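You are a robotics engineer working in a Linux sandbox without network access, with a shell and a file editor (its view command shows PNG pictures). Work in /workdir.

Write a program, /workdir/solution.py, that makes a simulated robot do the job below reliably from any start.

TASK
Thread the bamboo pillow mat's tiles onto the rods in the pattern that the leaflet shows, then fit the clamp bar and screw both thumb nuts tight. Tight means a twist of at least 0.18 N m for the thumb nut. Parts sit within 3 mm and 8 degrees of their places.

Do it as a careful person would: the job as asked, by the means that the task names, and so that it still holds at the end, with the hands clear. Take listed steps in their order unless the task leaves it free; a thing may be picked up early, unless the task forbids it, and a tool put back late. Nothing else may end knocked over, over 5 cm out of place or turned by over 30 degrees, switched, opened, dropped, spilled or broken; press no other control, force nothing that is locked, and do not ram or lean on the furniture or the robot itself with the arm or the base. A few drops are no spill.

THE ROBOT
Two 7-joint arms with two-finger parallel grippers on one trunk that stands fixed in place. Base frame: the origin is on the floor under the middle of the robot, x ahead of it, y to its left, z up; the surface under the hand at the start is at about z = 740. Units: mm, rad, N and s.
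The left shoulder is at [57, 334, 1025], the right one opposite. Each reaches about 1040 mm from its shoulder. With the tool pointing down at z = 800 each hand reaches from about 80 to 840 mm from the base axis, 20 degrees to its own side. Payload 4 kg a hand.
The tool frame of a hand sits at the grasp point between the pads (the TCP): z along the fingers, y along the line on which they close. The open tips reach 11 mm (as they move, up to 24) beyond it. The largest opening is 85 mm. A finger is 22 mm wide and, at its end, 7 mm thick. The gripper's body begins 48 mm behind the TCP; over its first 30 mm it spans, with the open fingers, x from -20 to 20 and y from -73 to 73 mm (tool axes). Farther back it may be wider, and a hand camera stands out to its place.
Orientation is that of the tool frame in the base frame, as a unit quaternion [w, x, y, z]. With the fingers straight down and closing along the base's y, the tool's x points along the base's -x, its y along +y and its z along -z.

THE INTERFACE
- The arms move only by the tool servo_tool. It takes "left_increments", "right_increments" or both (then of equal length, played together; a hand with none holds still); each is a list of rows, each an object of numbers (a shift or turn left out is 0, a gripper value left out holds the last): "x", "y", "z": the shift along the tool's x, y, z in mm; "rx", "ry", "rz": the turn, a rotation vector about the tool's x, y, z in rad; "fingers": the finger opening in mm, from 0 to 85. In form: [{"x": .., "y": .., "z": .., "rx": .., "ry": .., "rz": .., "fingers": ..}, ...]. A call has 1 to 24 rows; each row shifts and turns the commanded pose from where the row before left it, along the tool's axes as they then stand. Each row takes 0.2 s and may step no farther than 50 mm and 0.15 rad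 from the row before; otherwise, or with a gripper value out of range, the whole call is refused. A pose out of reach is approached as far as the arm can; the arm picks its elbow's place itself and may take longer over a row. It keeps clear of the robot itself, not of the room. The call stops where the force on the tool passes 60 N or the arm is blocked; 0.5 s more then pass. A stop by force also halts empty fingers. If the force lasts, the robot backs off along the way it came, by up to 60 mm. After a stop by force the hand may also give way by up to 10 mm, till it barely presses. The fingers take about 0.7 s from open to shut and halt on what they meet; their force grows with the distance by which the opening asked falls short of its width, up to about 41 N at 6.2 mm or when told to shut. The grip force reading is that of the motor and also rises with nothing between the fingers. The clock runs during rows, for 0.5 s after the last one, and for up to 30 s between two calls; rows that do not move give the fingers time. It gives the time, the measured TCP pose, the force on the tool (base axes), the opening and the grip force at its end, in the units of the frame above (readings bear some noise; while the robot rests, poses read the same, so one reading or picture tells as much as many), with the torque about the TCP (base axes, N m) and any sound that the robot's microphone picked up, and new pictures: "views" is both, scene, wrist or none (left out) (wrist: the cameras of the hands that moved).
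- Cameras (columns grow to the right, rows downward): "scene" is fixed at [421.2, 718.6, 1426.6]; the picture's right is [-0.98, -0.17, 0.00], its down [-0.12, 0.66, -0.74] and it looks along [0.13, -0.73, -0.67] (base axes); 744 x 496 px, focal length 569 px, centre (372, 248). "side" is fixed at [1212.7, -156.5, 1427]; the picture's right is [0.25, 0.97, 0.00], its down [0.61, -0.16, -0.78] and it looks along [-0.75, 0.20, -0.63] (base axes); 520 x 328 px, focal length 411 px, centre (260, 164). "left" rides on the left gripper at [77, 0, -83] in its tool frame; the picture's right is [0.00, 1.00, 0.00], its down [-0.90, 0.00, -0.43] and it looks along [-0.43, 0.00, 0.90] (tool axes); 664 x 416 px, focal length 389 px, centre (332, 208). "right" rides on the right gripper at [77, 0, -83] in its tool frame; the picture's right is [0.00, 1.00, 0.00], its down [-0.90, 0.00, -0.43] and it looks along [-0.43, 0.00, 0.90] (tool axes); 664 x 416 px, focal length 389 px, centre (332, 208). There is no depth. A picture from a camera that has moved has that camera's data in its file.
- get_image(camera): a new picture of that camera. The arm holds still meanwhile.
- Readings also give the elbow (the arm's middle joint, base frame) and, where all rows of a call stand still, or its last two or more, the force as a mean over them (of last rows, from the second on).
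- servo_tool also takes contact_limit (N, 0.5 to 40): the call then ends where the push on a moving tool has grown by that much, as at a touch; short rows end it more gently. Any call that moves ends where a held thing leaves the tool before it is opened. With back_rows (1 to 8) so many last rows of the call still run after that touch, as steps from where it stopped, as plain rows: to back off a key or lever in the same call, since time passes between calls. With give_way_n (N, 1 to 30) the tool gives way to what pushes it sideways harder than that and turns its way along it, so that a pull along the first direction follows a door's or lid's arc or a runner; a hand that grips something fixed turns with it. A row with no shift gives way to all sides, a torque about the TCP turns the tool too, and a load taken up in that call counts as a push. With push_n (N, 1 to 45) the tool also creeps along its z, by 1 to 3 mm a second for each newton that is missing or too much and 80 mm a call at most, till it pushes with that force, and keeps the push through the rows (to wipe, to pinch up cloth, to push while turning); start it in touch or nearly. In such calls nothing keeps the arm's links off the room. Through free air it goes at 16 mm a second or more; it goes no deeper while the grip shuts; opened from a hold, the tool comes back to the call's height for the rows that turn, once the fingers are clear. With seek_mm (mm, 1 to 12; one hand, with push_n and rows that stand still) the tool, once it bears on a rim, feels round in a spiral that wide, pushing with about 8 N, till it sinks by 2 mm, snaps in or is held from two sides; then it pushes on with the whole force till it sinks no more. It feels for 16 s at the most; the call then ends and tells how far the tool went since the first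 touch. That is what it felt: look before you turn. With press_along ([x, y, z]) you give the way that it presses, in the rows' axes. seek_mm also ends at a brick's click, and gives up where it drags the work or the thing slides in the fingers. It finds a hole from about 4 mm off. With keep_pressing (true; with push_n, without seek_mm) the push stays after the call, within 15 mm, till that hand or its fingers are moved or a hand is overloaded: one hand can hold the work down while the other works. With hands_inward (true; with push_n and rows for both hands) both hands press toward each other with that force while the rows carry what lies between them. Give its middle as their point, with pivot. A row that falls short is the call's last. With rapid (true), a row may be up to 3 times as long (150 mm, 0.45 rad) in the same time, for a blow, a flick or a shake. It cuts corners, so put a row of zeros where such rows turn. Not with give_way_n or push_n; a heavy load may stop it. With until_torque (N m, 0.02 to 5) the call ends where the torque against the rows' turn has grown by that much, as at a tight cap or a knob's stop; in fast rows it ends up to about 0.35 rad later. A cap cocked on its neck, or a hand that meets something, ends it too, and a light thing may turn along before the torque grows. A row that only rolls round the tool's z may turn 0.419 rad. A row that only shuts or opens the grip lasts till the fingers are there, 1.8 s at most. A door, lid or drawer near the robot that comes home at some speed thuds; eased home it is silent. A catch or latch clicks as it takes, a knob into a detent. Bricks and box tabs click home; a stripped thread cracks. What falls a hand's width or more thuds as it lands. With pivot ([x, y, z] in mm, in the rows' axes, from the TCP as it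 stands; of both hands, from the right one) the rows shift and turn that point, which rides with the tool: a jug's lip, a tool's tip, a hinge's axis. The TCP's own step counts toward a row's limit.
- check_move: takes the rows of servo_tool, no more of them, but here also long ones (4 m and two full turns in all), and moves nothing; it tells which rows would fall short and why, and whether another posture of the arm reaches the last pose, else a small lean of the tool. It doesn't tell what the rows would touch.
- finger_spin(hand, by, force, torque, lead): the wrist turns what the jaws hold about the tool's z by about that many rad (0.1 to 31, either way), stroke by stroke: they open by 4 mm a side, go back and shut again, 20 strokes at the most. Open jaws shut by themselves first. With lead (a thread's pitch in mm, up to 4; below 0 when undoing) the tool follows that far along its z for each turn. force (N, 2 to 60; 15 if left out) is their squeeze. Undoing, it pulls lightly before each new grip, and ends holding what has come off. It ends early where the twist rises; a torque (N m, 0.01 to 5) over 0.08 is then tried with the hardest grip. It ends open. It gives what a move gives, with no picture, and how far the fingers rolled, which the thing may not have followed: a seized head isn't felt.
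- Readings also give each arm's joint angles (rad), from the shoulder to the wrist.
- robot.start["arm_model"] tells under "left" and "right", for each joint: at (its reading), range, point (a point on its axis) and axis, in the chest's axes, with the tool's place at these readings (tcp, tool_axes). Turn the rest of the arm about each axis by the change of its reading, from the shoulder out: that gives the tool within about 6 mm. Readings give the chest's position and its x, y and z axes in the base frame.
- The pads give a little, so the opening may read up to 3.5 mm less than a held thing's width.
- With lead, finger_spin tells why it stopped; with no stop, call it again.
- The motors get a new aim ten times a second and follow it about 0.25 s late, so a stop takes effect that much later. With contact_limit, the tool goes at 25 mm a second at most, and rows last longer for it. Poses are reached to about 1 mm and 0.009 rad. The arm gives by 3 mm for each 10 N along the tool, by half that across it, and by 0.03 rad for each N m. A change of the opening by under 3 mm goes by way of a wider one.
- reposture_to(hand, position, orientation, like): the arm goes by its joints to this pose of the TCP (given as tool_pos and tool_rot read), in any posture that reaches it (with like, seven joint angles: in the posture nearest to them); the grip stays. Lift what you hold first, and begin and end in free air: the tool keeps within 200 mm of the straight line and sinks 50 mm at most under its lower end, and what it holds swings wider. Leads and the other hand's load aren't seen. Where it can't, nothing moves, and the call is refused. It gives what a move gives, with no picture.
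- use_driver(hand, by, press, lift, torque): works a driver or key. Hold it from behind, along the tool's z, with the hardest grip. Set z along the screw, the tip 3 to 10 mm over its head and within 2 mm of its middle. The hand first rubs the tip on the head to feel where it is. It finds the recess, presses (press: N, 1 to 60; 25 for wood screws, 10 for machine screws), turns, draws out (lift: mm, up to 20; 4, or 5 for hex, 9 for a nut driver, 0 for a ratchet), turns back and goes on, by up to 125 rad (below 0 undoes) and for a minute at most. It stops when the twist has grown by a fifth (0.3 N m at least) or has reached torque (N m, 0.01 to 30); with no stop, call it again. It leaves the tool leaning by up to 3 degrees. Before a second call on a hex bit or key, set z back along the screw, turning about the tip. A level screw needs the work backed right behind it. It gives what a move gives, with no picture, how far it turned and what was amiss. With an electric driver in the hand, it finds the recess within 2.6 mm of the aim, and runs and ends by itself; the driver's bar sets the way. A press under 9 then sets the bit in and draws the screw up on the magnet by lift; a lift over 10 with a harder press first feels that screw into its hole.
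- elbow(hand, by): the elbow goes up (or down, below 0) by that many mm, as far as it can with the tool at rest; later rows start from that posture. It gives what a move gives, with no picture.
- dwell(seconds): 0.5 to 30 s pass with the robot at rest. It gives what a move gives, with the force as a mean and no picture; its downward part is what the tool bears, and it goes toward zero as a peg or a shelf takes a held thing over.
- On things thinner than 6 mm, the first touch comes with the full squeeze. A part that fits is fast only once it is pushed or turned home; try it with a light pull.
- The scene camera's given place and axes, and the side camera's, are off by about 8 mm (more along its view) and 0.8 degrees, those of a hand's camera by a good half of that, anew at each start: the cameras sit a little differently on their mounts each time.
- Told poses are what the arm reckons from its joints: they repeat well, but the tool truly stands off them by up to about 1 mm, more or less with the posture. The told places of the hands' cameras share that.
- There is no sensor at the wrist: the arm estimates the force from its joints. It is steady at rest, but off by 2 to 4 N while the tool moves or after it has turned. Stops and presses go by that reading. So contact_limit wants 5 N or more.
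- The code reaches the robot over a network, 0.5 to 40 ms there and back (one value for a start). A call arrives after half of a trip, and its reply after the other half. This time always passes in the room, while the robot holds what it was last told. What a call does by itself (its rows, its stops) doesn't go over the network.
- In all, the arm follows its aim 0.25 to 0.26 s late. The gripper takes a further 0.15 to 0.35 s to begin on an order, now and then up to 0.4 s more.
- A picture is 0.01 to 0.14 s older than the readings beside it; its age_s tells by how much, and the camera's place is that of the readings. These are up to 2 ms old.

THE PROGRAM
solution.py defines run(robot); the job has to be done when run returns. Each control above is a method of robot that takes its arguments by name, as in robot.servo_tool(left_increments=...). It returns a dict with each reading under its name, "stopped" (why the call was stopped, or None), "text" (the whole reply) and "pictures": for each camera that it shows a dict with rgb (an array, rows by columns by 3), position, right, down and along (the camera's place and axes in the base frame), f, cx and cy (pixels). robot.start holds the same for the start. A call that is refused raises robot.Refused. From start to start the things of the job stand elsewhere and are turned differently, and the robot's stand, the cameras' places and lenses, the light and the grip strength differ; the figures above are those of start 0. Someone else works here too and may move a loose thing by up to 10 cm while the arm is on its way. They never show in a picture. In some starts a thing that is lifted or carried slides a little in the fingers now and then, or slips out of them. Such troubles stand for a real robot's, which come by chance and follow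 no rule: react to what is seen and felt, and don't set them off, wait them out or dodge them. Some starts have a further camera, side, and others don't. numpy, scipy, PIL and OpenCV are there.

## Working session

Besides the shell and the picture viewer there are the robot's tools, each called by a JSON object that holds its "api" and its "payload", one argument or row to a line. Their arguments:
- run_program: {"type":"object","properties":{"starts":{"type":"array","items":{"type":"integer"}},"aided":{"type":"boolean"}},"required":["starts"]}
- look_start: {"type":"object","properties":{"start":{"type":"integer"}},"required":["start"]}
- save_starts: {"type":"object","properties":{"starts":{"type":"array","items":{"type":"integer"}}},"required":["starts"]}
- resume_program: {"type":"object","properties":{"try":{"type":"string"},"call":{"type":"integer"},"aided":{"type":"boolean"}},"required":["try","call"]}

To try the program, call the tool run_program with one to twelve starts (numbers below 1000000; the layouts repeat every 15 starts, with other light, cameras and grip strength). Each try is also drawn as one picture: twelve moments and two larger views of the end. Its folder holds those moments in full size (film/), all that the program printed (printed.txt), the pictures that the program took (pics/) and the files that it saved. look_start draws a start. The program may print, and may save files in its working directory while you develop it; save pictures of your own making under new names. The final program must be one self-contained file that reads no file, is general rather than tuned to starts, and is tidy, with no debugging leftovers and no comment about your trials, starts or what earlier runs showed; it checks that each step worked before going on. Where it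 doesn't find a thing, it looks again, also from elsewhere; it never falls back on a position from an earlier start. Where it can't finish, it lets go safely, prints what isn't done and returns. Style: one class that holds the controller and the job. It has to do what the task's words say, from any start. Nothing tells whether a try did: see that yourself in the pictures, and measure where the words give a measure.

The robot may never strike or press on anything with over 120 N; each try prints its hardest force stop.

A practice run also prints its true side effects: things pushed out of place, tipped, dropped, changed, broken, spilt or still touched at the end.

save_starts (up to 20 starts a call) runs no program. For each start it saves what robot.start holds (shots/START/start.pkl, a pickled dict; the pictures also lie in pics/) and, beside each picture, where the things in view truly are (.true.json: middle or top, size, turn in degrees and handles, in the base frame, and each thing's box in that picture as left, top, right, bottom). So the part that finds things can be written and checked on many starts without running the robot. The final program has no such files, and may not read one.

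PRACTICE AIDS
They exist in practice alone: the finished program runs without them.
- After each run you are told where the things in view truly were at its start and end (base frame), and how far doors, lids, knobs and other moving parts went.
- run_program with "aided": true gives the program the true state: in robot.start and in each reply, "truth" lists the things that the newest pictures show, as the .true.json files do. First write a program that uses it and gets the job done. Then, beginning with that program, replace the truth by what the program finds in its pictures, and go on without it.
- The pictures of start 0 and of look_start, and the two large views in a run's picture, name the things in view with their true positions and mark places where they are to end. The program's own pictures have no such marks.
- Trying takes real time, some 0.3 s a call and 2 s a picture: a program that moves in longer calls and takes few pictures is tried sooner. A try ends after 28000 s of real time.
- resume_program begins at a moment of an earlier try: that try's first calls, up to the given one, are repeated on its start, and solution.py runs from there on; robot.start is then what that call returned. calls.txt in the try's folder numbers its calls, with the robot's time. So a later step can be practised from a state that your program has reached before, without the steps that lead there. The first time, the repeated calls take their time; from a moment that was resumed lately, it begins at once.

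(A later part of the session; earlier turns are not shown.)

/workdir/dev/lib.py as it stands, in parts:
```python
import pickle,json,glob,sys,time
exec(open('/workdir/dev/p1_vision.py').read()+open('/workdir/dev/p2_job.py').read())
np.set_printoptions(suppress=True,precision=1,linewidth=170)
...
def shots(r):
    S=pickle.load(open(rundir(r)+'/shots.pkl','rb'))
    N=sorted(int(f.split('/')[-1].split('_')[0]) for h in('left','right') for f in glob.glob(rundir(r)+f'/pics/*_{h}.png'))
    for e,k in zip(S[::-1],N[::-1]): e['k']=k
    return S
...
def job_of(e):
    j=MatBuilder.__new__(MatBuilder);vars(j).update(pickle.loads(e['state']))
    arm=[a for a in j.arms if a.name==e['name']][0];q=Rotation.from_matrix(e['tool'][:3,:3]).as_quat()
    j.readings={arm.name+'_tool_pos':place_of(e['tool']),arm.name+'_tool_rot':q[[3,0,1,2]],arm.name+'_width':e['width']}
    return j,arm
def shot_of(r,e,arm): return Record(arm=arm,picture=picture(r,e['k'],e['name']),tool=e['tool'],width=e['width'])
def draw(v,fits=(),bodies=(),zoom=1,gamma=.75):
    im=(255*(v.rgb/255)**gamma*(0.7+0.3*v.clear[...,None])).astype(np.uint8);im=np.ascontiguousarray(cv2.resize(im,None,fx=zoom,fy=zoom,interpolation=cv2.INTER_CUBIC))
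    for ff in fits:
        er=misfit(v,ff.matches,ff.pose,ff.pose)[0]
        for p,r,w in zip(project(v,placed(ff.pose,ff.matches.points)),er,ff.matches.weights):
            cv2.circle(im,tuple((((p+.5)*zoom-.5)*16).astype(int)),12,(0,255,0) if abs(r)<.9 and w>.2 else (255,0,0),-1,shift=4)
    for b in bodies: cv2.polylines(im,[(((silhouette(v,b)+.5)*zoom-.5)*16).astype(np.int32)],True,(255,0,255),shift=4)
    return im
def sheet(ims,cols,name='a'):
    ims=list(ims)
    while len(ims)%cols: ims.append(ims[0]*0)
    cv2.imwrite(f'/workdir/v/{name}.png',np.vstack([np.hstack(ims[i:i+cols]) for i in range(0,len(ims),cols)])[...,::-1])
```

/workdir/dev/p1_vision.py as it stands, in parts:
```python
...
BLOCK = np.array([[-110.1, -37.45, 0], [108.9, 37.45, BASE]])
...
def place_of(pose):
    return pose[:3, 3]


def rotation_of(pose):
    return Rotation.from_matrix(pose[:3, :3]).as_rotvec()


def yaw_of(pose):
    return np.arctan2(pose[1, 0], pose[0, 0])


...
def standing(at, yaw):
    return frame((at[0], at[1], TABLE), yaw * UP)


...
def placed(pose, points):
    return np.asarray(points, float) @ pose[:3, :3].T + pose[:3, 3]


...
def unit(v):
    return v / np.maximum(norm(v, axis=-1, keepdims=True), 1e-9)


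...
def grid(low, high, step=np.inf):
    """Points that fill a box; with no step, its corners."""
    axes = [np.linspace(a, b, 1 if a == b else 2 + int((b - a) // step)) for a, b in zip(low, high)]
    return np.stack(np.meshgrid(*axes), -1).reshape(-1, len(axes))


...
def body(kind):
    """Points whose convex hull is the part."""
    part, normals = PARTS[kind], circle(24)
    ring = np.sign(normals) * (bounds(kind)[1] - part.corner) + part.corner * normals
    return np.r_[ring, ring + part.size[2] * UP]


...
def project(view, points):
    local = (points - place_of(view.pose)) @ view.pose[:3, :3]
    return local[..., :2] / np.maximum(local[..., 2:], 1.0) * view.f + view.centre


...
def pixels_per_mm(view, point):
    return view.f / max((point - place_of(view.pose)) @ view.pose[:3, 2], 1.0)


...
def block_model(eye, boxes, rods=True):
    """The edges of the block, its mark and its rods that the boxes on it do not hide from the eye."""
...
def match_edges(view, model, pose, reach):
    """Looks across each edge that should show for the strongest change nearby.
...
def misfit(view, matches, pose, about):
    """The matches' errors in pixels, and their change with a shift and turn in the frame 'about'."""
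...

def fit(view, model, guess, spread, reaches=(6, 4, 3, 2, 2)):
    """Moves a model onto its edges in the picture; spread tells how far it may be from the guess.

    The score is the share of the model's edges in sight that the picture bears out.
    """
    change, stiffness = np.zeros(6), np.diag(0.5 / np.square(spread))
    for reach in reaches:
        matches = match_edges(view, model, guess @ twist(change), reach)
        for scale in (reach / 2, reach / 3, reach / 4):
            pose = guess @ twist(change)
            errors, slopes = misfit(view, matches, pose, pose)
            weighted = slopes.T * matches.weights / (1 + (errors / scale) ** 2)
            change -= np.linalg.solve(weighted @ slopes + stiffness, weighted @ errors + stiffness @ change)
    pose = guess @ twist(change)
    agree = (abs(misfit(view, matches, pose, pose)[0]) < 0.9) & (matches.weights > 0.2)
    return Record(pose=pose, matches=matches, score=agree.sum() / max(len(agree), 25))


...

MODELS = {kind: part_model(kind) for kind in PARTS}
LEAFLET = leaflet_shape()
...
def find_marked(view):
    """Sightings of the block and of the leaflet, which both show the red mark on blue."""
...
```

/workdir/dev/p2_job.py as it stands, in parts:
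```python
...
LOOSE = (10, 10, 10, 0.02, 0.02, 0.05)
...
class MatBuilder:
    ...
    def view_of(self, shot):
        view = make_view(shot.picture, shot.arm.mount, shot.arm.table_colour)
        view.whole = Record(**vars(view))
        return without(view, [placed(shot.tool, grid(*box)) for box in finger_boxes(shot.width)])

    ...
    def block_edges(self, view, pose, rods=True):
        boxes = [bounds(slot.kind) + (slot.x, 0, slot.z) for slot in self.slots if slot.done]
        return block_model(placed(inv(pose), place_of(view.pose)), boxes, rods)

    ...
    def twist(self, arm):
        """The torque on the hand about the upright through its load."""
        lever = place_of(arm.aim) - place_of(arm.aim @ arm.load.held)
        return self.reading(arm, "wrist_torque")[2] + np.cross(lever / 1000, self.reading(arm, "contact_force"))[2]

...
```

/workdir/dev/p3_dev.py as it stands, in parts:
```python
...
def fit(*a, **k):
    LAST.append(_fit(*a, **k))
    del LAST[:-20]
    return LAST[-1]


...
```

```bash
cd /workdir; git --version; (git init -q . 2>/dev/null; printf 'runs/\nshots/\npics/\nv/\nstart0/\n*.pkl\n' > .gitignore; git add -A >/dev/null 2>&1; git -c user.name=me -c user.email=me@x commit -qm snapshot; git log --oneline | head -3)
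cat > /tmp/t.py <<'E'
exec(open('/workdir/dev/lib.py').read())
R='011_start11';S=[e for e in shots(R) if e['n']<=56]
j,_=job_of(S[-1]);A={a.name:a for a in j.arms}
print([(a.name,a.table_colour,place_of(a.mount),1000*rotation_of(a.mount)) for a in j.arms], place_of(j.block),np.degrees(yaw_of(j.block)))
for a in j.arms:a.mount=np.eye(4)
j.block=standing((403,28),np.radians(-159))
ims=[]
for e in S[12:]:
    v=j.view_of(shot_of(R,e,A[e['name']]))
    g=j.block
    r=fit(v,j.block_edges(v,g,rods=False),g,LOOSE,(12,8,5,4,3)).pose;f=fit(v,j.block_edges(v,r),r,LOOSE,(3,2,2))
    d=inv(g)@f.pose
    print(e['n'],e['name'],round(f.score,2),place_of(d),1000*rotation_of(d))
    im=draw(v,[f],[placed(g,grid(*BLOCK))]);ims.append(im)
    ims.append(np.dstack([v.masks['red'],v.masks['green'],v.masks['blue']]).astype(np.uint8)*255)
sheet(ims[:4]+ims[-2:],2)
E
python3 /tmp/t.py; grep -n -i "block" runs/011_start11/printed.txt | head
```

```text
[('left', array([-0.1,  0. ], dtype=float32), array([-2.6, -2. , -1.7]), array([ 0.2,  3.4, -4.2])), ('right', array([-0.1,  0. ], dtype=float32), array([0., 0., 0.]), array([0., 0., 0.]))] [402.6  28.3 740. ] -159.15863905766176
31 right 0.64 [ -0.7   2.8 -12.2] [-1.9 46.5 -8.5]
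33 right 0.41 [ 4.8  4.1 -5. ] [-210.1   35.6   10. ]
35 right 0.34 [ 3.6 -0.9 -9.1] [ 27.2 -89.8  -2.7]
37 right 0.48 [-2.2 -4.3 -2.3] [ 29.4 -10.5 -10.1]
40 left 0.32 [-1.8  1.6 -3.9] [-68.  100.   29.9]
42 left 0.54 [ 0.  -3.6 -0.3] [-17.3  41.4 -16.1]
44 left 0.59 [ 2.8 -1.3  2.2] [45.9 -9.9 -7.3]
46 left 0.44 [ 2.1  2.8 -6.7] [-61.9 -12.6  -1.5]
49 right 0.37 [ 2.9  6.3 -8.4] [ 66.1 109.6   6.9]
51 right 0.38 [ 4.7  0.4 -2.2] [-51.3 -28.   15.5]
54 right 0.51 [-3.   0.6 -2.8] [ 3.5 41.9 -8.3]
56 right 0.57 [-3.5 -1.4 -1.2] [22.3  8.1 -2.6]bash: git: command not found
bash: git: command not found
bash: git: command not found
```

View /workdir/v/a.png

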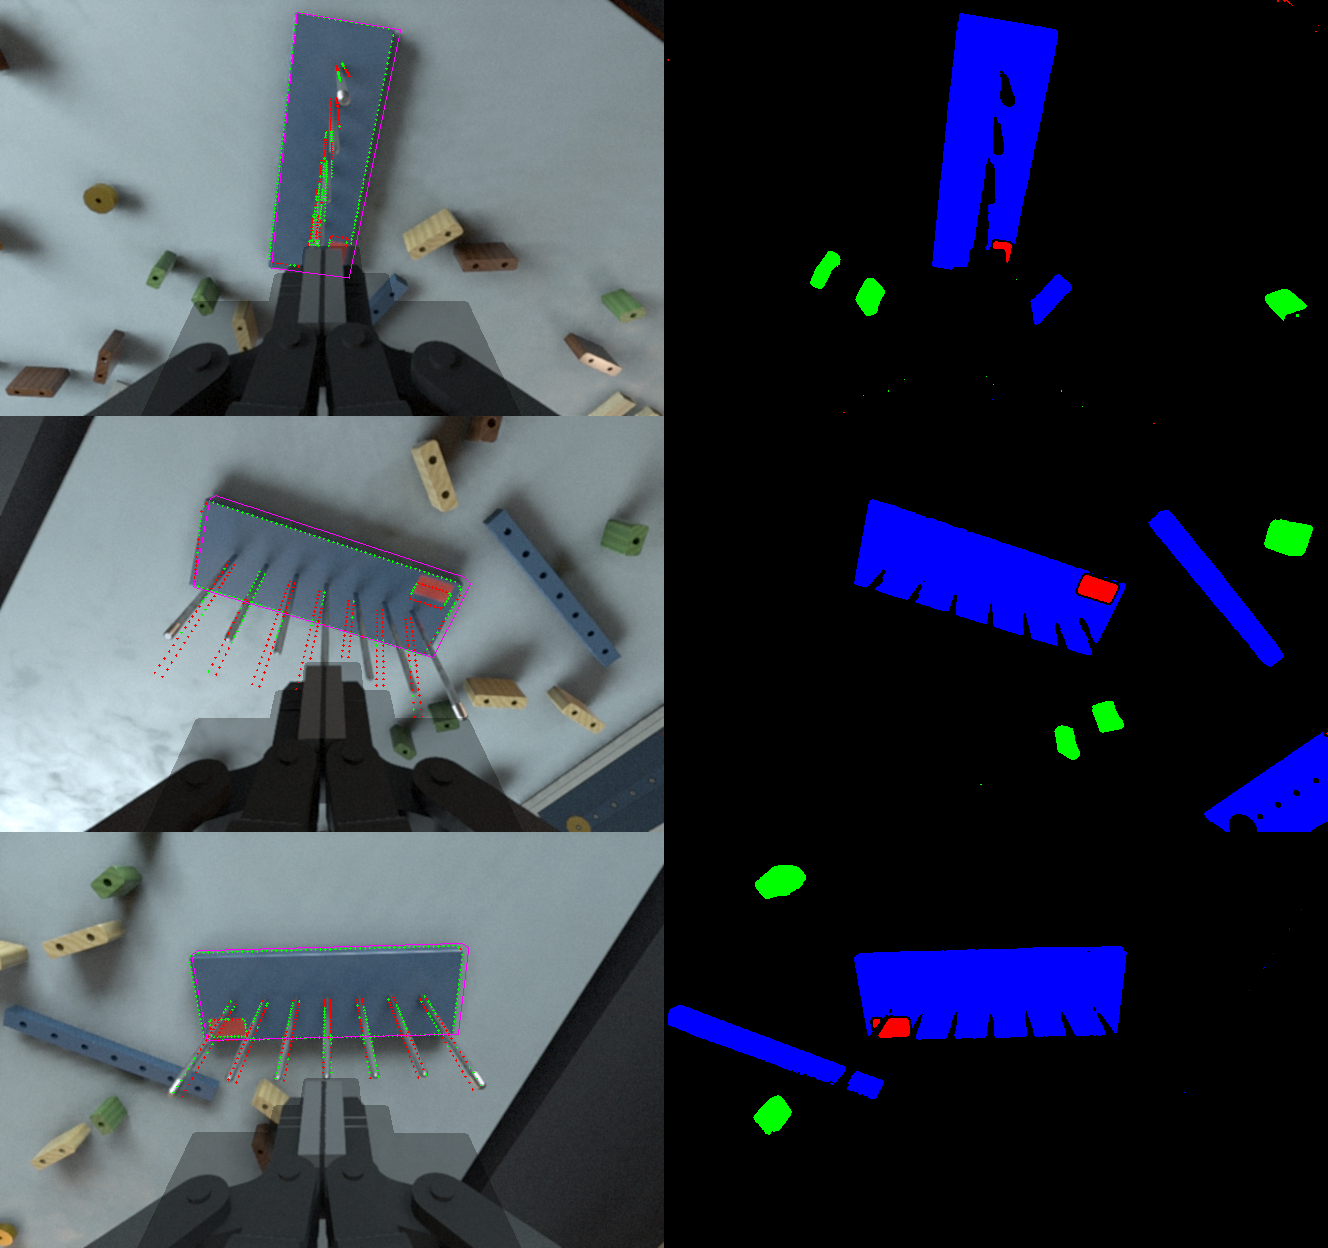

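```bash
cd /workdir; rm -rf .git .gitignore; mkdir -p bak; cp dev/p1_vision.py bak/p1_0345.py; cp dev/p2_job.py bak/p2_0345.py
python3 - <<'E'
import re
s=open('dev/p1_vision.py').read()
a=s.index('def fit(view, model'); b=s.index('MODELS = {')
new='''def agreement(view, matches, pose):
    """The share of a model's edges in sight that the picture bears out."""
    agree = (abs(misfit(view, matches, pose, pose)[0]) < 0.9) & (matches.weights > 0.2)
    return agree.sum() / max(len(agree), 25)


def fit(view, model, guess, spread, reaches=(6, 4, 3, 2, 2)):
    """Moves a model onto its edges in the picture; spread tells how far it may be from the guess."""
    change, stiffness = np.zeros(6), np.diag(0.5 / np.square(spread))
    for reach in reaches:
        matches = match_edges(view, model, guess @ twist(change), reach)
        for scale in (reach / 2, reach / 3, reach / 4):
            pose = guess @ twist(change)
            errors, slopes = misfit(view, matches, pose, pose)
            weighted = slopes.T * matches.weights / (1 + (errors / scale) ** 2)
            change -= np.linalg.solve(weighted @ slopes + stiffness, weighted @ errors + stiffness @ change)
    pose = guess @ twist(change)
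    return Record(pose=pose, matches=matches, score=agreement(view, matches, pose))


def calibrate(views, cameras, block):
    """Fits the bare block and the two cameras' mounts to several views at once.

    Gives the block's pose, a correction for each mount and how well each view agrees.
    """
    spread = np.r_[[30, 30, 0.01, 1e-5, 1e-5, 0.1], np.tile([4, 4, 8, 0.01, 0.01, 0.01], 2),
                   np.tile([0.5, 0.5, 0.5, 0.001, 0.001, 0.001], len(views))]
    values, stiffness = np.zeros(len(spread)), np.diag(0.5 / spread ** 2)
    mounts = [6 * (1 + camera) + np.arange(6) for camera in cameras]
    wobbles = [6 * (3 + k) + np.arange(6) for k in range(len(views))]

    def corrected():
        return block @ twist(values[:6]), [
            Record(**{**vars(view), "pose": view.pose @ twist(values[mount] + values[wobble])})
            for view, mount, wobble in zip(views, mounts, wobbles)]

    for reach, rods in ((16, False), (12, False), (8, False), (6, False), (6, True), (5, True), (4, True),
                        (3, True), (3, True), (2, True), (2, True)):
        pose, moved = corrected()
        matched = [match_edges(view, block_model(place_of(view.pose), [], rods), pose, reach) for view in moved]
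        for scale in (reach / 2, reach / 3, reach / 4):
            pose, moved = corrected()
            normal, pull = stiffness.copy(), stiffness @ values
            for view, matches, mount, wobble in zip(moved, matched, mounts, wobbles):
                errors, by_block = misfit(view, matches, pose, pose)
                by_camera = -misfit(view, matches, pose, view.pose)[1]
                slopes, columns = np.c_[by_block, by_camera, by_camera], np.r_[:6, mount, wobble]
                weighted = slopes.T * matches.weights / (1 + (errors / scale) ** 2) * (2 / reach) ** 3
                normal[np.ix_(columns, columns)] += weighted @ slopes
                pull[columns] += weighted @ errors
            values -= np.linalg.solve(normal, pull)
    pose, moved = corrected()
    scores = [agreement(view, matches, pose) * (len(matches.points) > 80) for view, matches in zip(moved, matched)]
    return pose, (twist(values[6:12]), twist(values[12:18])), np.array(scores)


'''
s=s[:a]+new+s[b:]
open('dev/p1_vision.py','w').write(s)
E
cat > /tmp/t.py <<'E'
exec(open('/workdir/dev/lib.py').read())
for R in ('011_start11','011_start6','011_start0','011_start13','007_start4','007_start6'):
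    S=[e for e in shots(R) if e['tag'] in('survey','shoot_at')][:26]
    S=[e for k,e in enumerate(S) if k<6 or not pickle.loads(e['state'])['parts']]
    j,_=job_of([e for e in shots(R) if pickle.loads(e['state'])['parts']][0]);A={a.name:a for a in j.arms}
    print(R,len(S),'old',[(place_of(a.mount),1000*rotation_of(a.mount)) for a in j.arms], place_of(j.block),np.degrees(yaw_of(j.block)).round(1))
    for a in j.arms:a.mount=np.eye(4)
    V=[j.view_of(shot_of(R,e,A[e['name']])) for e in S];C=[int(e['name']=='right') for e in S]
    M=[[t for t in find_marked(v) if t.kind=='block'] for v in V]
    best=max((t for m in M for t in m),key=lambda t:t.score)
    print('  guess',place_of(best.pose),np.degrees(yaw_of(best.pose)).round(1),[round(m[0].score,2) if m else 0 for m in M])
    for n in (6,len(V)):
        t=time.time()
        b,m,sc=calibrate(V[:n],C[:n],best.pose)
        print('  ',n,place_of(b),np.degrees(yaw_of(b)).round(1),[(place_of(x),1000*rotation_of(x)) for x in m],(100*sc).round().astype(int),round(time.time()-t,1))
E
python3 /tmp/t.py 2>&1 | sed 's/array//g'
```

```text
011_start11 24 old [(([-1.6, -1.9, -1.3]), ([ 0.8,  1.2, -3.5])), (([  3.4,  10. , -10.3]), ([22. ,  1.6, -0.6]))] [402.1  28.7 740. ] -159.3
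  guess [398.3  24.4 740. ] -159.4 [np.float64(0.84), 0, 0, np.float64(0.74), 0, 0, np.float64(0.7), np.float64(0.56), 0, np.float64(0.88), 0, 0, 0, np.float64(0.86), np.float64(0.83), np.float64(0.77), np.float64(0.79), np.float64(0.74), np.float64(0.77), np.float64(0.82), np.float64(0.85), np.float64(0.86), 0, np.float64(0.85)]
   6 [402.4  27.6 740. ] -159.7 [(([-1.5, -4.5,  0.3]), ([-3.2, -3.4, -1.8])), (([ 2.5,  4. , -4. ]), ([14.6, -0.9,  7.9]))] [89  0  0 74  0  0] 0.4
   24 [402.4  28.3 740. ] -159.4 [(([-1.6, -3.8, -0.1]), ([-2.8, -0.1, -3. ])), (([ 2.2,  2.9, -2. ]), ([8. , 4.9, 3.5]))] [91  0  0 75  0  0 77 89  0 72  0  0 76 81 73 80 77 75 79 70 71 82 73 69] 2.5
011_start6 19 old [(([ 1.1,  5.7, -7.2]), ([  3.7, -17.1,   8.6])), (([-4. ,  6. ,  5.9]), ([3.4, 7.9, 5.1]))] [726.5 104.1 740. ] 162.7
  guess [722.1 101.5 740. ] 162.2 [0, np.float64(0.84), 0, 0, 0, 0, np.float64(0.78), np.float64(0.71), np.float64(0.78), np.float64(0.76), np.float64(0.88), np.float64(0.87), 0, np.float64(0.73), np.float64(0.77), np.float64(0.76), np.float64(0.86), np.float64(0.82), np.float64(0.86)]
   6 [717.9 105.6 740. ] 163.0 [(([  0.5,   6.7, -16.2]), ([18.1, -3.1, 14.8])), (([-1.3, -0.3,  3.2]), ([ 4.5,  1.2, -4. ]))] [ 0 77 89  0  0  0] 0.4
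   19 [726.5 104.3 740. ] 162.8 [(([ 0.7,  5.6, -6.6]), ([  4.3, -15.8,   6.7])), (([-3.5,  5.2,  7.7]), ([2.9, 7.3, 2.1]))] [ 0 75 85  0  0  0 86 65 68 71 87 95 83 77 85 76 89 81 96] 2.2
011_start0 14 old [(([0.6, 3.8, 6.3]), ([9.4, 3.8, 4.6])), (([1.5, 4.5, 7.9]), ([ 8. ,  3.1, -3.8]))] [529.1  65.3 740. ] -94.7
  guess [527.3  65.6 740. ] -94.2 [np.float64(0.78), np.float64(0.5), 0, 0, 0, 0, np.float64(0.74), np.float64(0.81), np.float64(0.77), 0, np.float64(0.81), np.float64(0.65), np.float64(0.74), np.float64(0.77)]
   6 [525.   64.3 740. ] -94.8 [(([ 0.4, -0. ,  4.8]), ([8.9, 3.9, 6. ])), (([-1. ,  0.9,  7.5]), ([ 9.5,  5.7, -2.4]))] [94 86  0 86  0  0] 0.4
   14 [529.2  65.4 740. ] -94.7 [(([0.6, 3.4, 6.4]), ([8.4, 3.8, 4.5])), (([1.4, 3.3, 8.4]), ([ 5.1,  3.2, -3.3]))] [94 87  0 85  0  0 87 86 85 90 89 91 87 89] 1.5
011_start13 14 old [(([ 1.3,  0.9, 10.6]), ([-1.1,  1.1,  4. ])), (([-3.2,  0.1,  1.1]), ([2.6, 5.7, 1.5]))] [ 535.8 -212.6  740. ] -91.1
  guess [ 536.2 -211.2  740. ] -90.9 [0, 0, 0, 0, np.float64(0.9), 0, np.float64(0.89), np.float64(0.71), np.float64(0.78), 0, np.float64(0.84), np.float64(0.78), np.float64(0.61), np.float64(0.77)]
   6 [ 535.9 -209.1  740. ] -90.9 [(([0.6, 0. , 1.6]), ([-0.1,  2.4, -0.3])), (([ 0.1, -1. ,  0.9]), ([ 1.4,  7.2, -1. ]))] [ 0  0  0 92 84  0] 0.3
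   14 [ 535.7 -212.6  740. ] -91.2 [(([ 1.3,  0.8, 10.6]), ([-1.2,  0.5,  4.6])), (([-3. ,  0. ,  1.3]), ([2.7, 5.2, 2.1]))] [ 0  0  0 92 83  0 87 88 87 86 91 92 89 90] 1.3
007_start4 14 old [(([ 1. ,  0.3, -1.1]), ([ 0.9,  3. , -2.1])), (([-1.9,  0.3, 13.4]), ([ 4.1,  7.5, -4.6]))] [548.8  45.8 740. ] -90.1
  guess [549.3  44.3 740. ] -89.5 [np.float64(0.9), np.float64(0.48), 0, 0, 0, 0, np.float64(0.65), np.float64(0.66), np.float64(0.67), np.float64(0.49), np.float64(0.89), np.float64(0.85), 0, np.float64(0.76)]
   6 [548.3  45.1 740. ] -90.2 [(([ 0. ,  0. , -1.7]), ([ 0.1,  3.6, -1.3])), (([-1.5, -0.2, 13.6]), ([ 4.4,  7.3, -3.2]))] [96 94  0 93  0  0] 0.4
   14 [548.8  45.6 740. ] -90.1 [(([ 1. ,  0.3, -1.1]), ([ 0.9,  2.8, -2. ])), (([-1.5,  0.1, 13.6]), ([ 3.1,  7.2, -4.4]))] [96 94  0 93  0  0 84 83 91 89 92 88 88 88] 1.5
007_start6 9 old [(([ 4.7, 24.9, -9.2]), ([ 53.3, -25. ,   3.9])), (([-3.5,  6.2,  7.4]), ([6. , 7.6, 3.1]))] [726.  103.6 740. ] 162.8
  guess [721.5 102.6 740. ] 163.1 [0, np.float64(0.81), 0, np.float64(0.77), 0, 0, np.float64(0.81), np.float64(0.69), 0]
   6 [718.  105.2 740. ] 162.7 [(([ -0.9,  12.6, -16.8]), ([30.7, -2. , 18.4])), (([-1.7,  0.6,  4.3]), ([ 7.2,  3.3, -1.5]))] [  0  72  85  77 100   0] 0.5
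   9 [726.  104.2 740. ] 162.8 [(([ 0.9,  8.7, -9.1]), ([ 11.9, -16.2,   6.7])), (([-3.7,  6.8,  7.4]), ([7.6, 7.9, 1.9]))] [  0  74  78  77 100   0  89  81  84] 0.8
```

```bash
cd /workdir; cat > /tmp/t2.py <<'E'
exec(open('/workdir/dev/lib.py').read())
R='011_start11'
S=[e for e in shots(R) if e['tag'] in('survey','shoot_at')][:24]
j,_=job_of([e for e in shots(R) if pickle.loads(e['state'])['parts']][0]);A={a.name:a for a in j.arms}
for a in j.arms:a.mount=np.eye(4)
V=[j.view_of(shot_of(R,e,A[e['name']])) for e in S];C=[int(e['name']=='right') for e in S]
b,m,sc=calibrate(V,C,j.block)
for a,x in zip(j.arms,m):a.mount=x
ims=[]
for k in (13,19,20,23):
    v=j.view_of(shot_of(R,S[k],A[S[k]['name']]))
    f=fit(v,block_model(place_of(v.pose),[]),b,(.5,.5,.5,.001,.001,.002),(2,2))
    im=draw(v,[f],zoom=2);c=(2*project(v,placed(b,(0,0,50)))).astype(int);c=np.clip(c,(350,230),(1328-350,832-230))
    ims.append(im[c[1]-230:c[1]+230,c[0]-350:c[0]+350]);print(f.score)
sheet(ims,2)
E
python3 /tmp/t2.py; grep -n -A12 "^.*missing" runs/011_start11/log.txt | cut -c1-260 | head -30
```

```text
0.815677966101695
0.7743589743589744
0.7146341463414634
0.689873417721519
8:[56] missing [] real 157
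9-[56]   plan -> {part={kind=nut pose=<530.7 -132.8 739.9 y-2.3> score=1.83 misses=0} tool=<530.7 -132.8 765.8 y30.0> tilt=0 width=26.40 arm=R spot=None cost=0.01} 
10-[59]   pick -> False 
11-[59]   plan -> {part={kind=nut pose=<662.5 430.9 740.0 y-4.1> score=1.94 misses=0} tool=<662.5 430.9 765.9 y0.0> tilt=0 width=26.40 arm=L spot=None cost=0.26} 
12-[66]     . 18 [] <474.2 57.3 946.7 y-39.5> e [-0.9  1.  -0.2] F [-1.0, 0.5, -0.4] Tz -0.16 w 24.8 g 29.2 q7 0.087 t 162.2 real 5
13-[67]   load True score 0.65 0.67 moved [-0.3 -0.4  0. ] [ 0. 18.  0.] y 0.4 w 24.8
14-[67]   block True 0.84 473 moved [-0.1 -0.1  0. ] <402.2 28.8 740.0 y-159.3>
15-[68]     . 5 ['contact_limit'] <474.6 56.7 930.3 y-39.5> e [-0.6 -0.2  2.5] F [-0.5, -0.1, 3.5] Tz 0.1 w 24.8 g 29.8 q7 0.082 t 164.2 real 2
16-[69]    STOPPED row 2 (left hand): it sank and bears again, or is held from two sides
17-[69]    extra servo_tool {'the left tool went since the first touch': [-1.8, 1.3, -6.8]}
18-[69]     . 2 ['push_n', 'seek_mm', 'press_along'] <472.8 58.1 923.5 y-39.8> e [-1.8  1.4 -6.8] F [1.7, -0.7, -1.1] Tz 0.19 w 24.8 g 29.9 q7 0.087 t 171.1 real 10
19-[69]    nut height 157.7
20-[70]     . 6 [] <474.4 59.1 923.5 y-68.1> e [1.3 1.  0.1] F [3.6, 3.2, 0.8] Tz 0.11 w 24.8 g 29.8 q7 0.532 t 172.8 real 3
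```

View /workdir/v/a.png

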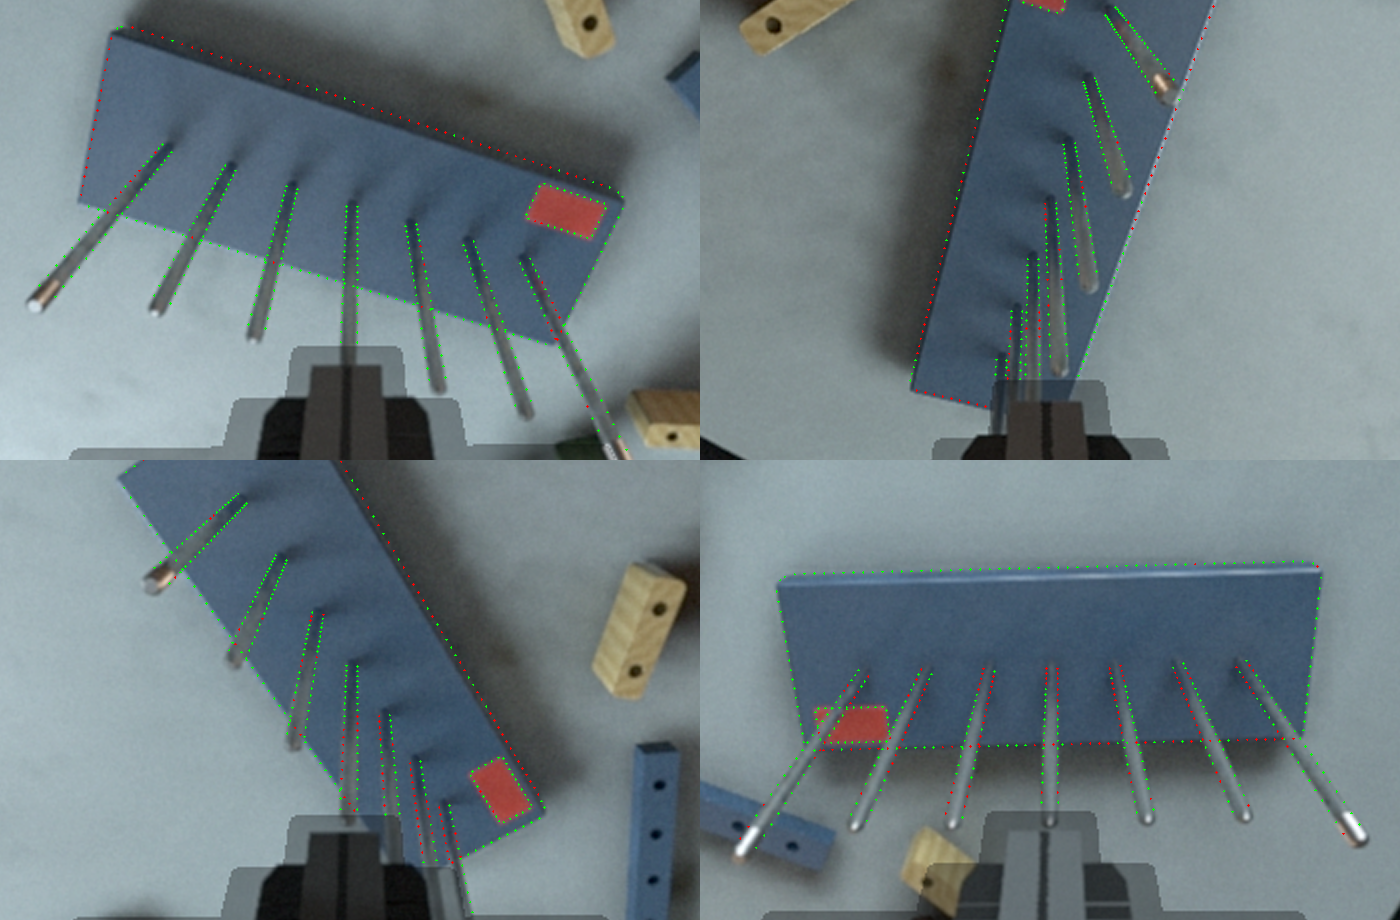

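```bash
cd /workdir; cat dev/e4.py; cat > /tmp/t2.py <<'E'
exec(open('/workdir/dev/lib.py').read())
R='012_start0';S=shots(R);ims=[]
def crop(v,p,w=44,z=8,bodies=()):
    c=project(v,p).astype(int);c=np.clip(c,w,(664-w,416-w))
    im=draw(v,[],bodies,zoom=z,gamma=.6);return im[(c[1]-w)*z:(c[1]+w)*z,(c[0]-w)*z:(c[0]+w)*z]
e=S[-1];j,a=job_of(e);v=j.view_of(shot_of(R,e,a)).whole
p=placed(j.block,(-78,0,155));print(pixels_per_mm(v,p),unit(p-place_of(v.pose)))
ims.append(crop(v,p))
R='011_start11';e=[e for e in shots(R) if e['tag']=='pick'][0];j,a=job_of(e);v=j.view_of(shot_of(R,e,a)).whole
im=draw(v,[],[placed(standing((530.7,-132.8),0),body('nut'))]);ims.append(np.pad(im,((0,704-416),(0,40),(0,0))))
sheet(ims,2)
E
python3 /tmp/t2.py
```

```text
LIMIT = 900


def experiment(job):
    Proxy.n = 188
    slot = job.slots[17]
    stroke = job.longest_stroke(slot)
    arm, grip = stroke.arm, stroke.grip
    arm.load, arm.aim, arm.opening = None, job.measured(arm), 36.4
    VERBOSE[0] = True
    for steps, step in ((8, 0.02), (14, 0.05)):
        job.travel(arm, over(arm, slot, grip.held, stroke.turned - 1, SAFE - TABLE - 2), grip.width + PLAY)
        at = job.measure_nut(arm, slot, 152.3)
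        job.feel(arm, [arm.block @ frame(at - 0.5 * UP, (stroke.turned - 1) * UP) @ inv(grip.held)])
        arm.load = Record(kind="nut", held=grip.held, width=grip.width)
        job.servo(arm, [{}], arm.aim)
        job.fingers(arm, 0)
        for k in range(steps):
            job.screw(arm, step, step)
        job.let_go(arm)
    job.travel(arm, over(arm, slot, grip.held, stroke.turned - 1, SAFE - TABLE - 2), grip.width + PLAY)
    at = job.measure_nut(arm, slot, 152.3)
    job.travel(arm, pointing_down(placed(arm.block, (slot.x, -60, 215)), yaw_of(arm.block) - PI / 2, -0.7))
    job.look(arm)
2.1629439507605346 [ 0.9 -0.1 -0.4]
```

View /workdir/v/a.png

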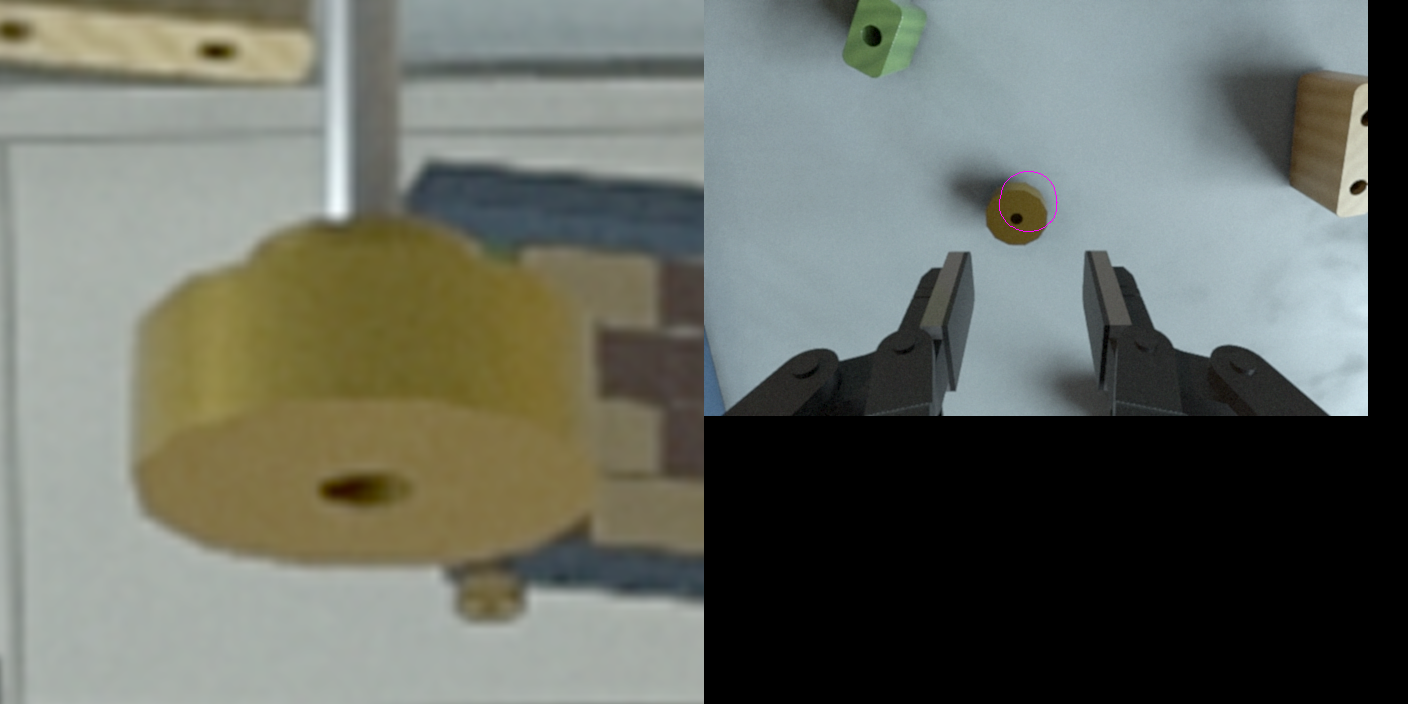

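```bash
cd /workdir; grep -E "^\[[0-9]+\] +\. " runs/012_start0/log.txt | sed -E 's/.*y(-?[0-9.]+)> e.*F (\[[^]]*\]) Tz ([-0-9.]+) w ([0-9.]+) g ([0-9.]+).*/\1 \2 Tz \3 w \4 g \5/' | paste - - ; grep NUT runs/011_start0/log.txt runs/011_start13/log.txt -h | cut -c1-60 | paste - - -
python3 - <<'E'
import pickle,glob,numpy as np
for s in range(15):
    d=pickle.load(open(f'/workdir/shots/{s}/start.pkl','rb'))
    print(s,np.round(d['left_joint angles'],1),np.round(d['right_joint angles'],1),np.round(d['left_tool_pos']).astype(int))
E
```

```text
57.8 [-0.5, 1.4, 1.0] Tz 0.05 w 36.7 g 0.1	57.8 [0.7, 0.8, 1.1] Tz 0.05 w 26.9 g 40.7
57.2 [-0.5, 1.3, 1.3] Tz 0.37 w 26.9 g 40.6	56.3 [-1.5, 1.9, 1.6] Tz 0.15 w 26.9 g 40.8
54.9 [-1.5, -0.1, 2.7] Tz 0.17 w 26.9 g 40.8	53.7 [-1.2, -0.7, 2.7] Tz 0.1 w 26.9 g 40.8
52.6 [-1.5, -1.3, 2.2] Tz 0.17 w 26.9 g 41.3	51.4 [-1.9, -1.5, 0.7] Tz 0.17 w 26.9 g 40.6
50.2 [-1.6, -0.1, 1.1] Tz 0.03 w 26.9 g 41.1	48.9 [-0.9, -0.2, 0.8] Tz 0.0 w 26.9 g 40.6
48.9 [-0.1, -0.1, 0.8] Tz -0.06 w 36.4 g 0.1	57.9 [0.4, 0.5, 1.6] Tz 0.08 w 36.4 g 0.0
57.9 [-1.1, 1.6, 2.7] Tz 0.13 w 26.9 g 40.4	55.5 [0.5, 0.3, 1.9] Tz 0.25 w 26.9 g 41.1
52.5 [0.9, 0.6, 1.0] Tz 0.19 w 26.9 g 40.9	49.5 [0.7, -0.2, 0.4] Tz 0.08 w 26.9 g 40.8
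46.7 [0.1, 0.0, 0.8] Tz 0.06 w 26.5 g 41.1	43.5 [0.0, 0.0, 0.3] Tz 0.02 w 26.5 g 40.7
40.6 [-1.1, -0.2, 0.8] Tz 0.08 w 25.8 g 40.7	37.4 [-0.8, 0.3, 1.4] Tz -0.18 w 25.5 g 40.9
35.2 [0.1, 0.0, 0.8] Tz 0.13 w 25.2 g 40.5	32.9 [-0.2, -0.5, 0.7] Tz 0.44 w 25.2 g 40.9
30.6 [-1.2, -1.3, 0.2] Tz 0.59 w 25.5 g 40.7	27.4 [-1.1, -0.8, 0.0] Tz 0.48 w 25.8 g 41.0
24.2 [-0.2, 0.0, -1.6] Tz 0.44 w 26.5 g 40.7	21.5 [0.2, 0.0, 1.1] Tz 0.37 w 26.5 g 40.7
18.4 [0.1, 1.2, 0.2] Tz 0.45 w 26.9 g 40.5	17.9 [-0.2, 1.6, -0.1] Tz -0.01 w 36.4 g 0.1
[46]   NUT [-78.1  -0.  156.8] 0.85 real 131	[53]   NUT [-78.1  -0.2 156.9] 0.81 real 145	[61]   NUT [-77.9  -0.  156.2] 0.85 real 168
[69]   NUT [-77.7   0.1 155.7] 0.88 real 190	[76]   NUT [-77.8  -0.1 155.7] 0.9 real 198	[83]   NUT [-78.1  -0.3 155.6] 0.82 real 208
[91]   NUT [-78.   -0.2 154.4] 0.82 real 230	[99]   NUT [-77.7  -0.  154.1] 0.83 real 255	[107]   NUT [-77.9  -0.  153.3] 0.76 real 276
[115]   NUT [-78.1   0.  152.5] 0.82 real 297	[123]   NUT [-77.9  -0.  152.3] 0.83 real 321	[131]   NUT [-78.1  -0.1 152. ] 0.79 real 346
[139]   NUT [-77.7  -0.  152.5] 0.78 real 371	[146]   NUT [-77.8  -0.  152.4] 0.81 real 379	[153]   NUT [-77.9  -0.1 152.2] 0.78 real 388
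[161]   NUT [-78.1  -0.1 152.5] 0.78 real 415	[169]   NUT [-77.7   0.1 152.3] 0.83 real 439	[176]   NUT [-77.9  -0.  152.4] 0.79 real 450
[184]   NUT [-77.9  -0.  152.1] 0.76 real 474	[49]   NUT [-78.1   0.7 157.1] 0.89 real 139	[57]   NUT [-78.1   0.6 156.6] 0.92 real 161
[65]   NUT [-78.1   0.6 156.1] 0.89 real 184	[73]   NUT [-78.1   0.6 155.4] 0.89 real 209	[81]   NUT [-78.    0.6 154.7] 0.86 real 231
[89]   NUT [-78.1   0.5 154.2] 0.92 real 255	[97]   NUT [-78.    0.6 153.4] 0.88 real 275	[105]   NUT [-78.    0.6 152.9] 0.88 real 301
[113]   NUT [-78.    0.5 152.8] 0.86 real 324	[121]   NUT [-78.    0.8 152.5] 0.93 real 346	[129]   NUT [-78.1   0.6 152.5] 0.92 real 371
[137]   NUT [-78.1   0.7 152.6] 0.93 real 395	[145]   NUT [-78.    0.7 152.5] 0.88 real 419	[153]   NUT [-78.1   0.7 152.7] 0.92 real 443
[161]   NUT [-78.1   0.6 152.5] 0.88 real 465	[168]   NUT [-78.    0.6 152.6] 0.9 real 476	[176]   NUT [-78.    0.8 152.4] 0.93 real 498
[184]   NUT [-78.1   0.7 152.6] 0.89 real 516	[192]   NUT [-78.1   0.6 152.6] 0.88 real 534	
0 [-0.6  0.4 -1.2  1.4  0.4  1.5  2.6] [-0.2  0.5 -0.9  1.4  0.4  1.3  2.5] [ 466  278 1089]
1 [-0.1  0.5 -0.7  1.3  0.3  1.4  2.6] [-0.6  0.6 -1.3  1.5  0.6  1.5  2.4] [ 515  175 1034]
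2 [-0.1  0.6 -0.7  1.3  0.4  1.4  2.5] [-0.7  0.7 -1.5  1.6  0.7  1.5  2.4] [ 521  154 1015]
3 [-0.1  0.4 -0.6  1.5  0.2  1.3  2.7] [ 0.1  0.4 -0.5  1.4  0.2  1.5  2.5] [ 495  225 1019]
4 [-0.5  0.3 -1.2  1.5  0.3  1.5  2.5] [-0.2  0.6 -0.9  1.4  0.4  1.3  2.5] [ 412  205 1091]
5 [-0.1  0.4 -0.6  1.4  0.2  1.4  2.7] [-0.5  0.6 -1.1  1.6  0.5  1.3  2.4] [ 504  204 1040]
6 [ 2.3 -0.8  1.7  1.6  0.8  1.5  2.5] [ 0.1  0.4 -0.7  1.4  0.2  1.4  2.4] [502 345 990]
7 [ 0.6  0.6  1.1  1.6 -0.5  1.3 -2.6] [ 0.2  0.4 -0.6  1.4  0.2  1.4  2.4] [518 355 994]
8 [-0.7  0.6 -1.2  1.6  0.6  1.3  2.5] [ 0.3  0.4 -0.4  1.4  0.2  1.3  2.4] [486 312 992]
9 [-0.2  0.2 -0.7  1.6  0.1  1.4  2.6] [-0.6  0.5 -1.3  1.4  0.5  1.6  2.5] [ 415  198 1078]
10 [-0.1  0.4 -0.4  1.5  0.1  1.3  2.8] [-0.2  0.3 -0.8  1.5  0.2  1.5  2.5] [ 489  237 1042]
11 [-0.8  0.5 -1.4  1.6  0.5  1.4  2.5] [-0.2  0.4  0.6  1.3 -0.3  1.4 -2.4] [ 447  311 1046]
12 [-0.5  0.4 -1.   1.5  0.4  1.4  2.6] [-0.2  0.6 -0.8  1.4  0.4  1.3  2.5] [ 473  268 1064]
13 [ 0.1  0.6 -0.6  1.2  0.3  1.4  2.5] [ 0.1  0.5  0.7  1.4 -0.3  1.3 -2.5] [ 532  108 1026]
14 [ 0.7  0.3 -0.1  1.6  0.   1.3  2.4] [-0.7  0.7 -1.5  1.6  0.7  1.5  2.3] [ 374   42 1020]
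```

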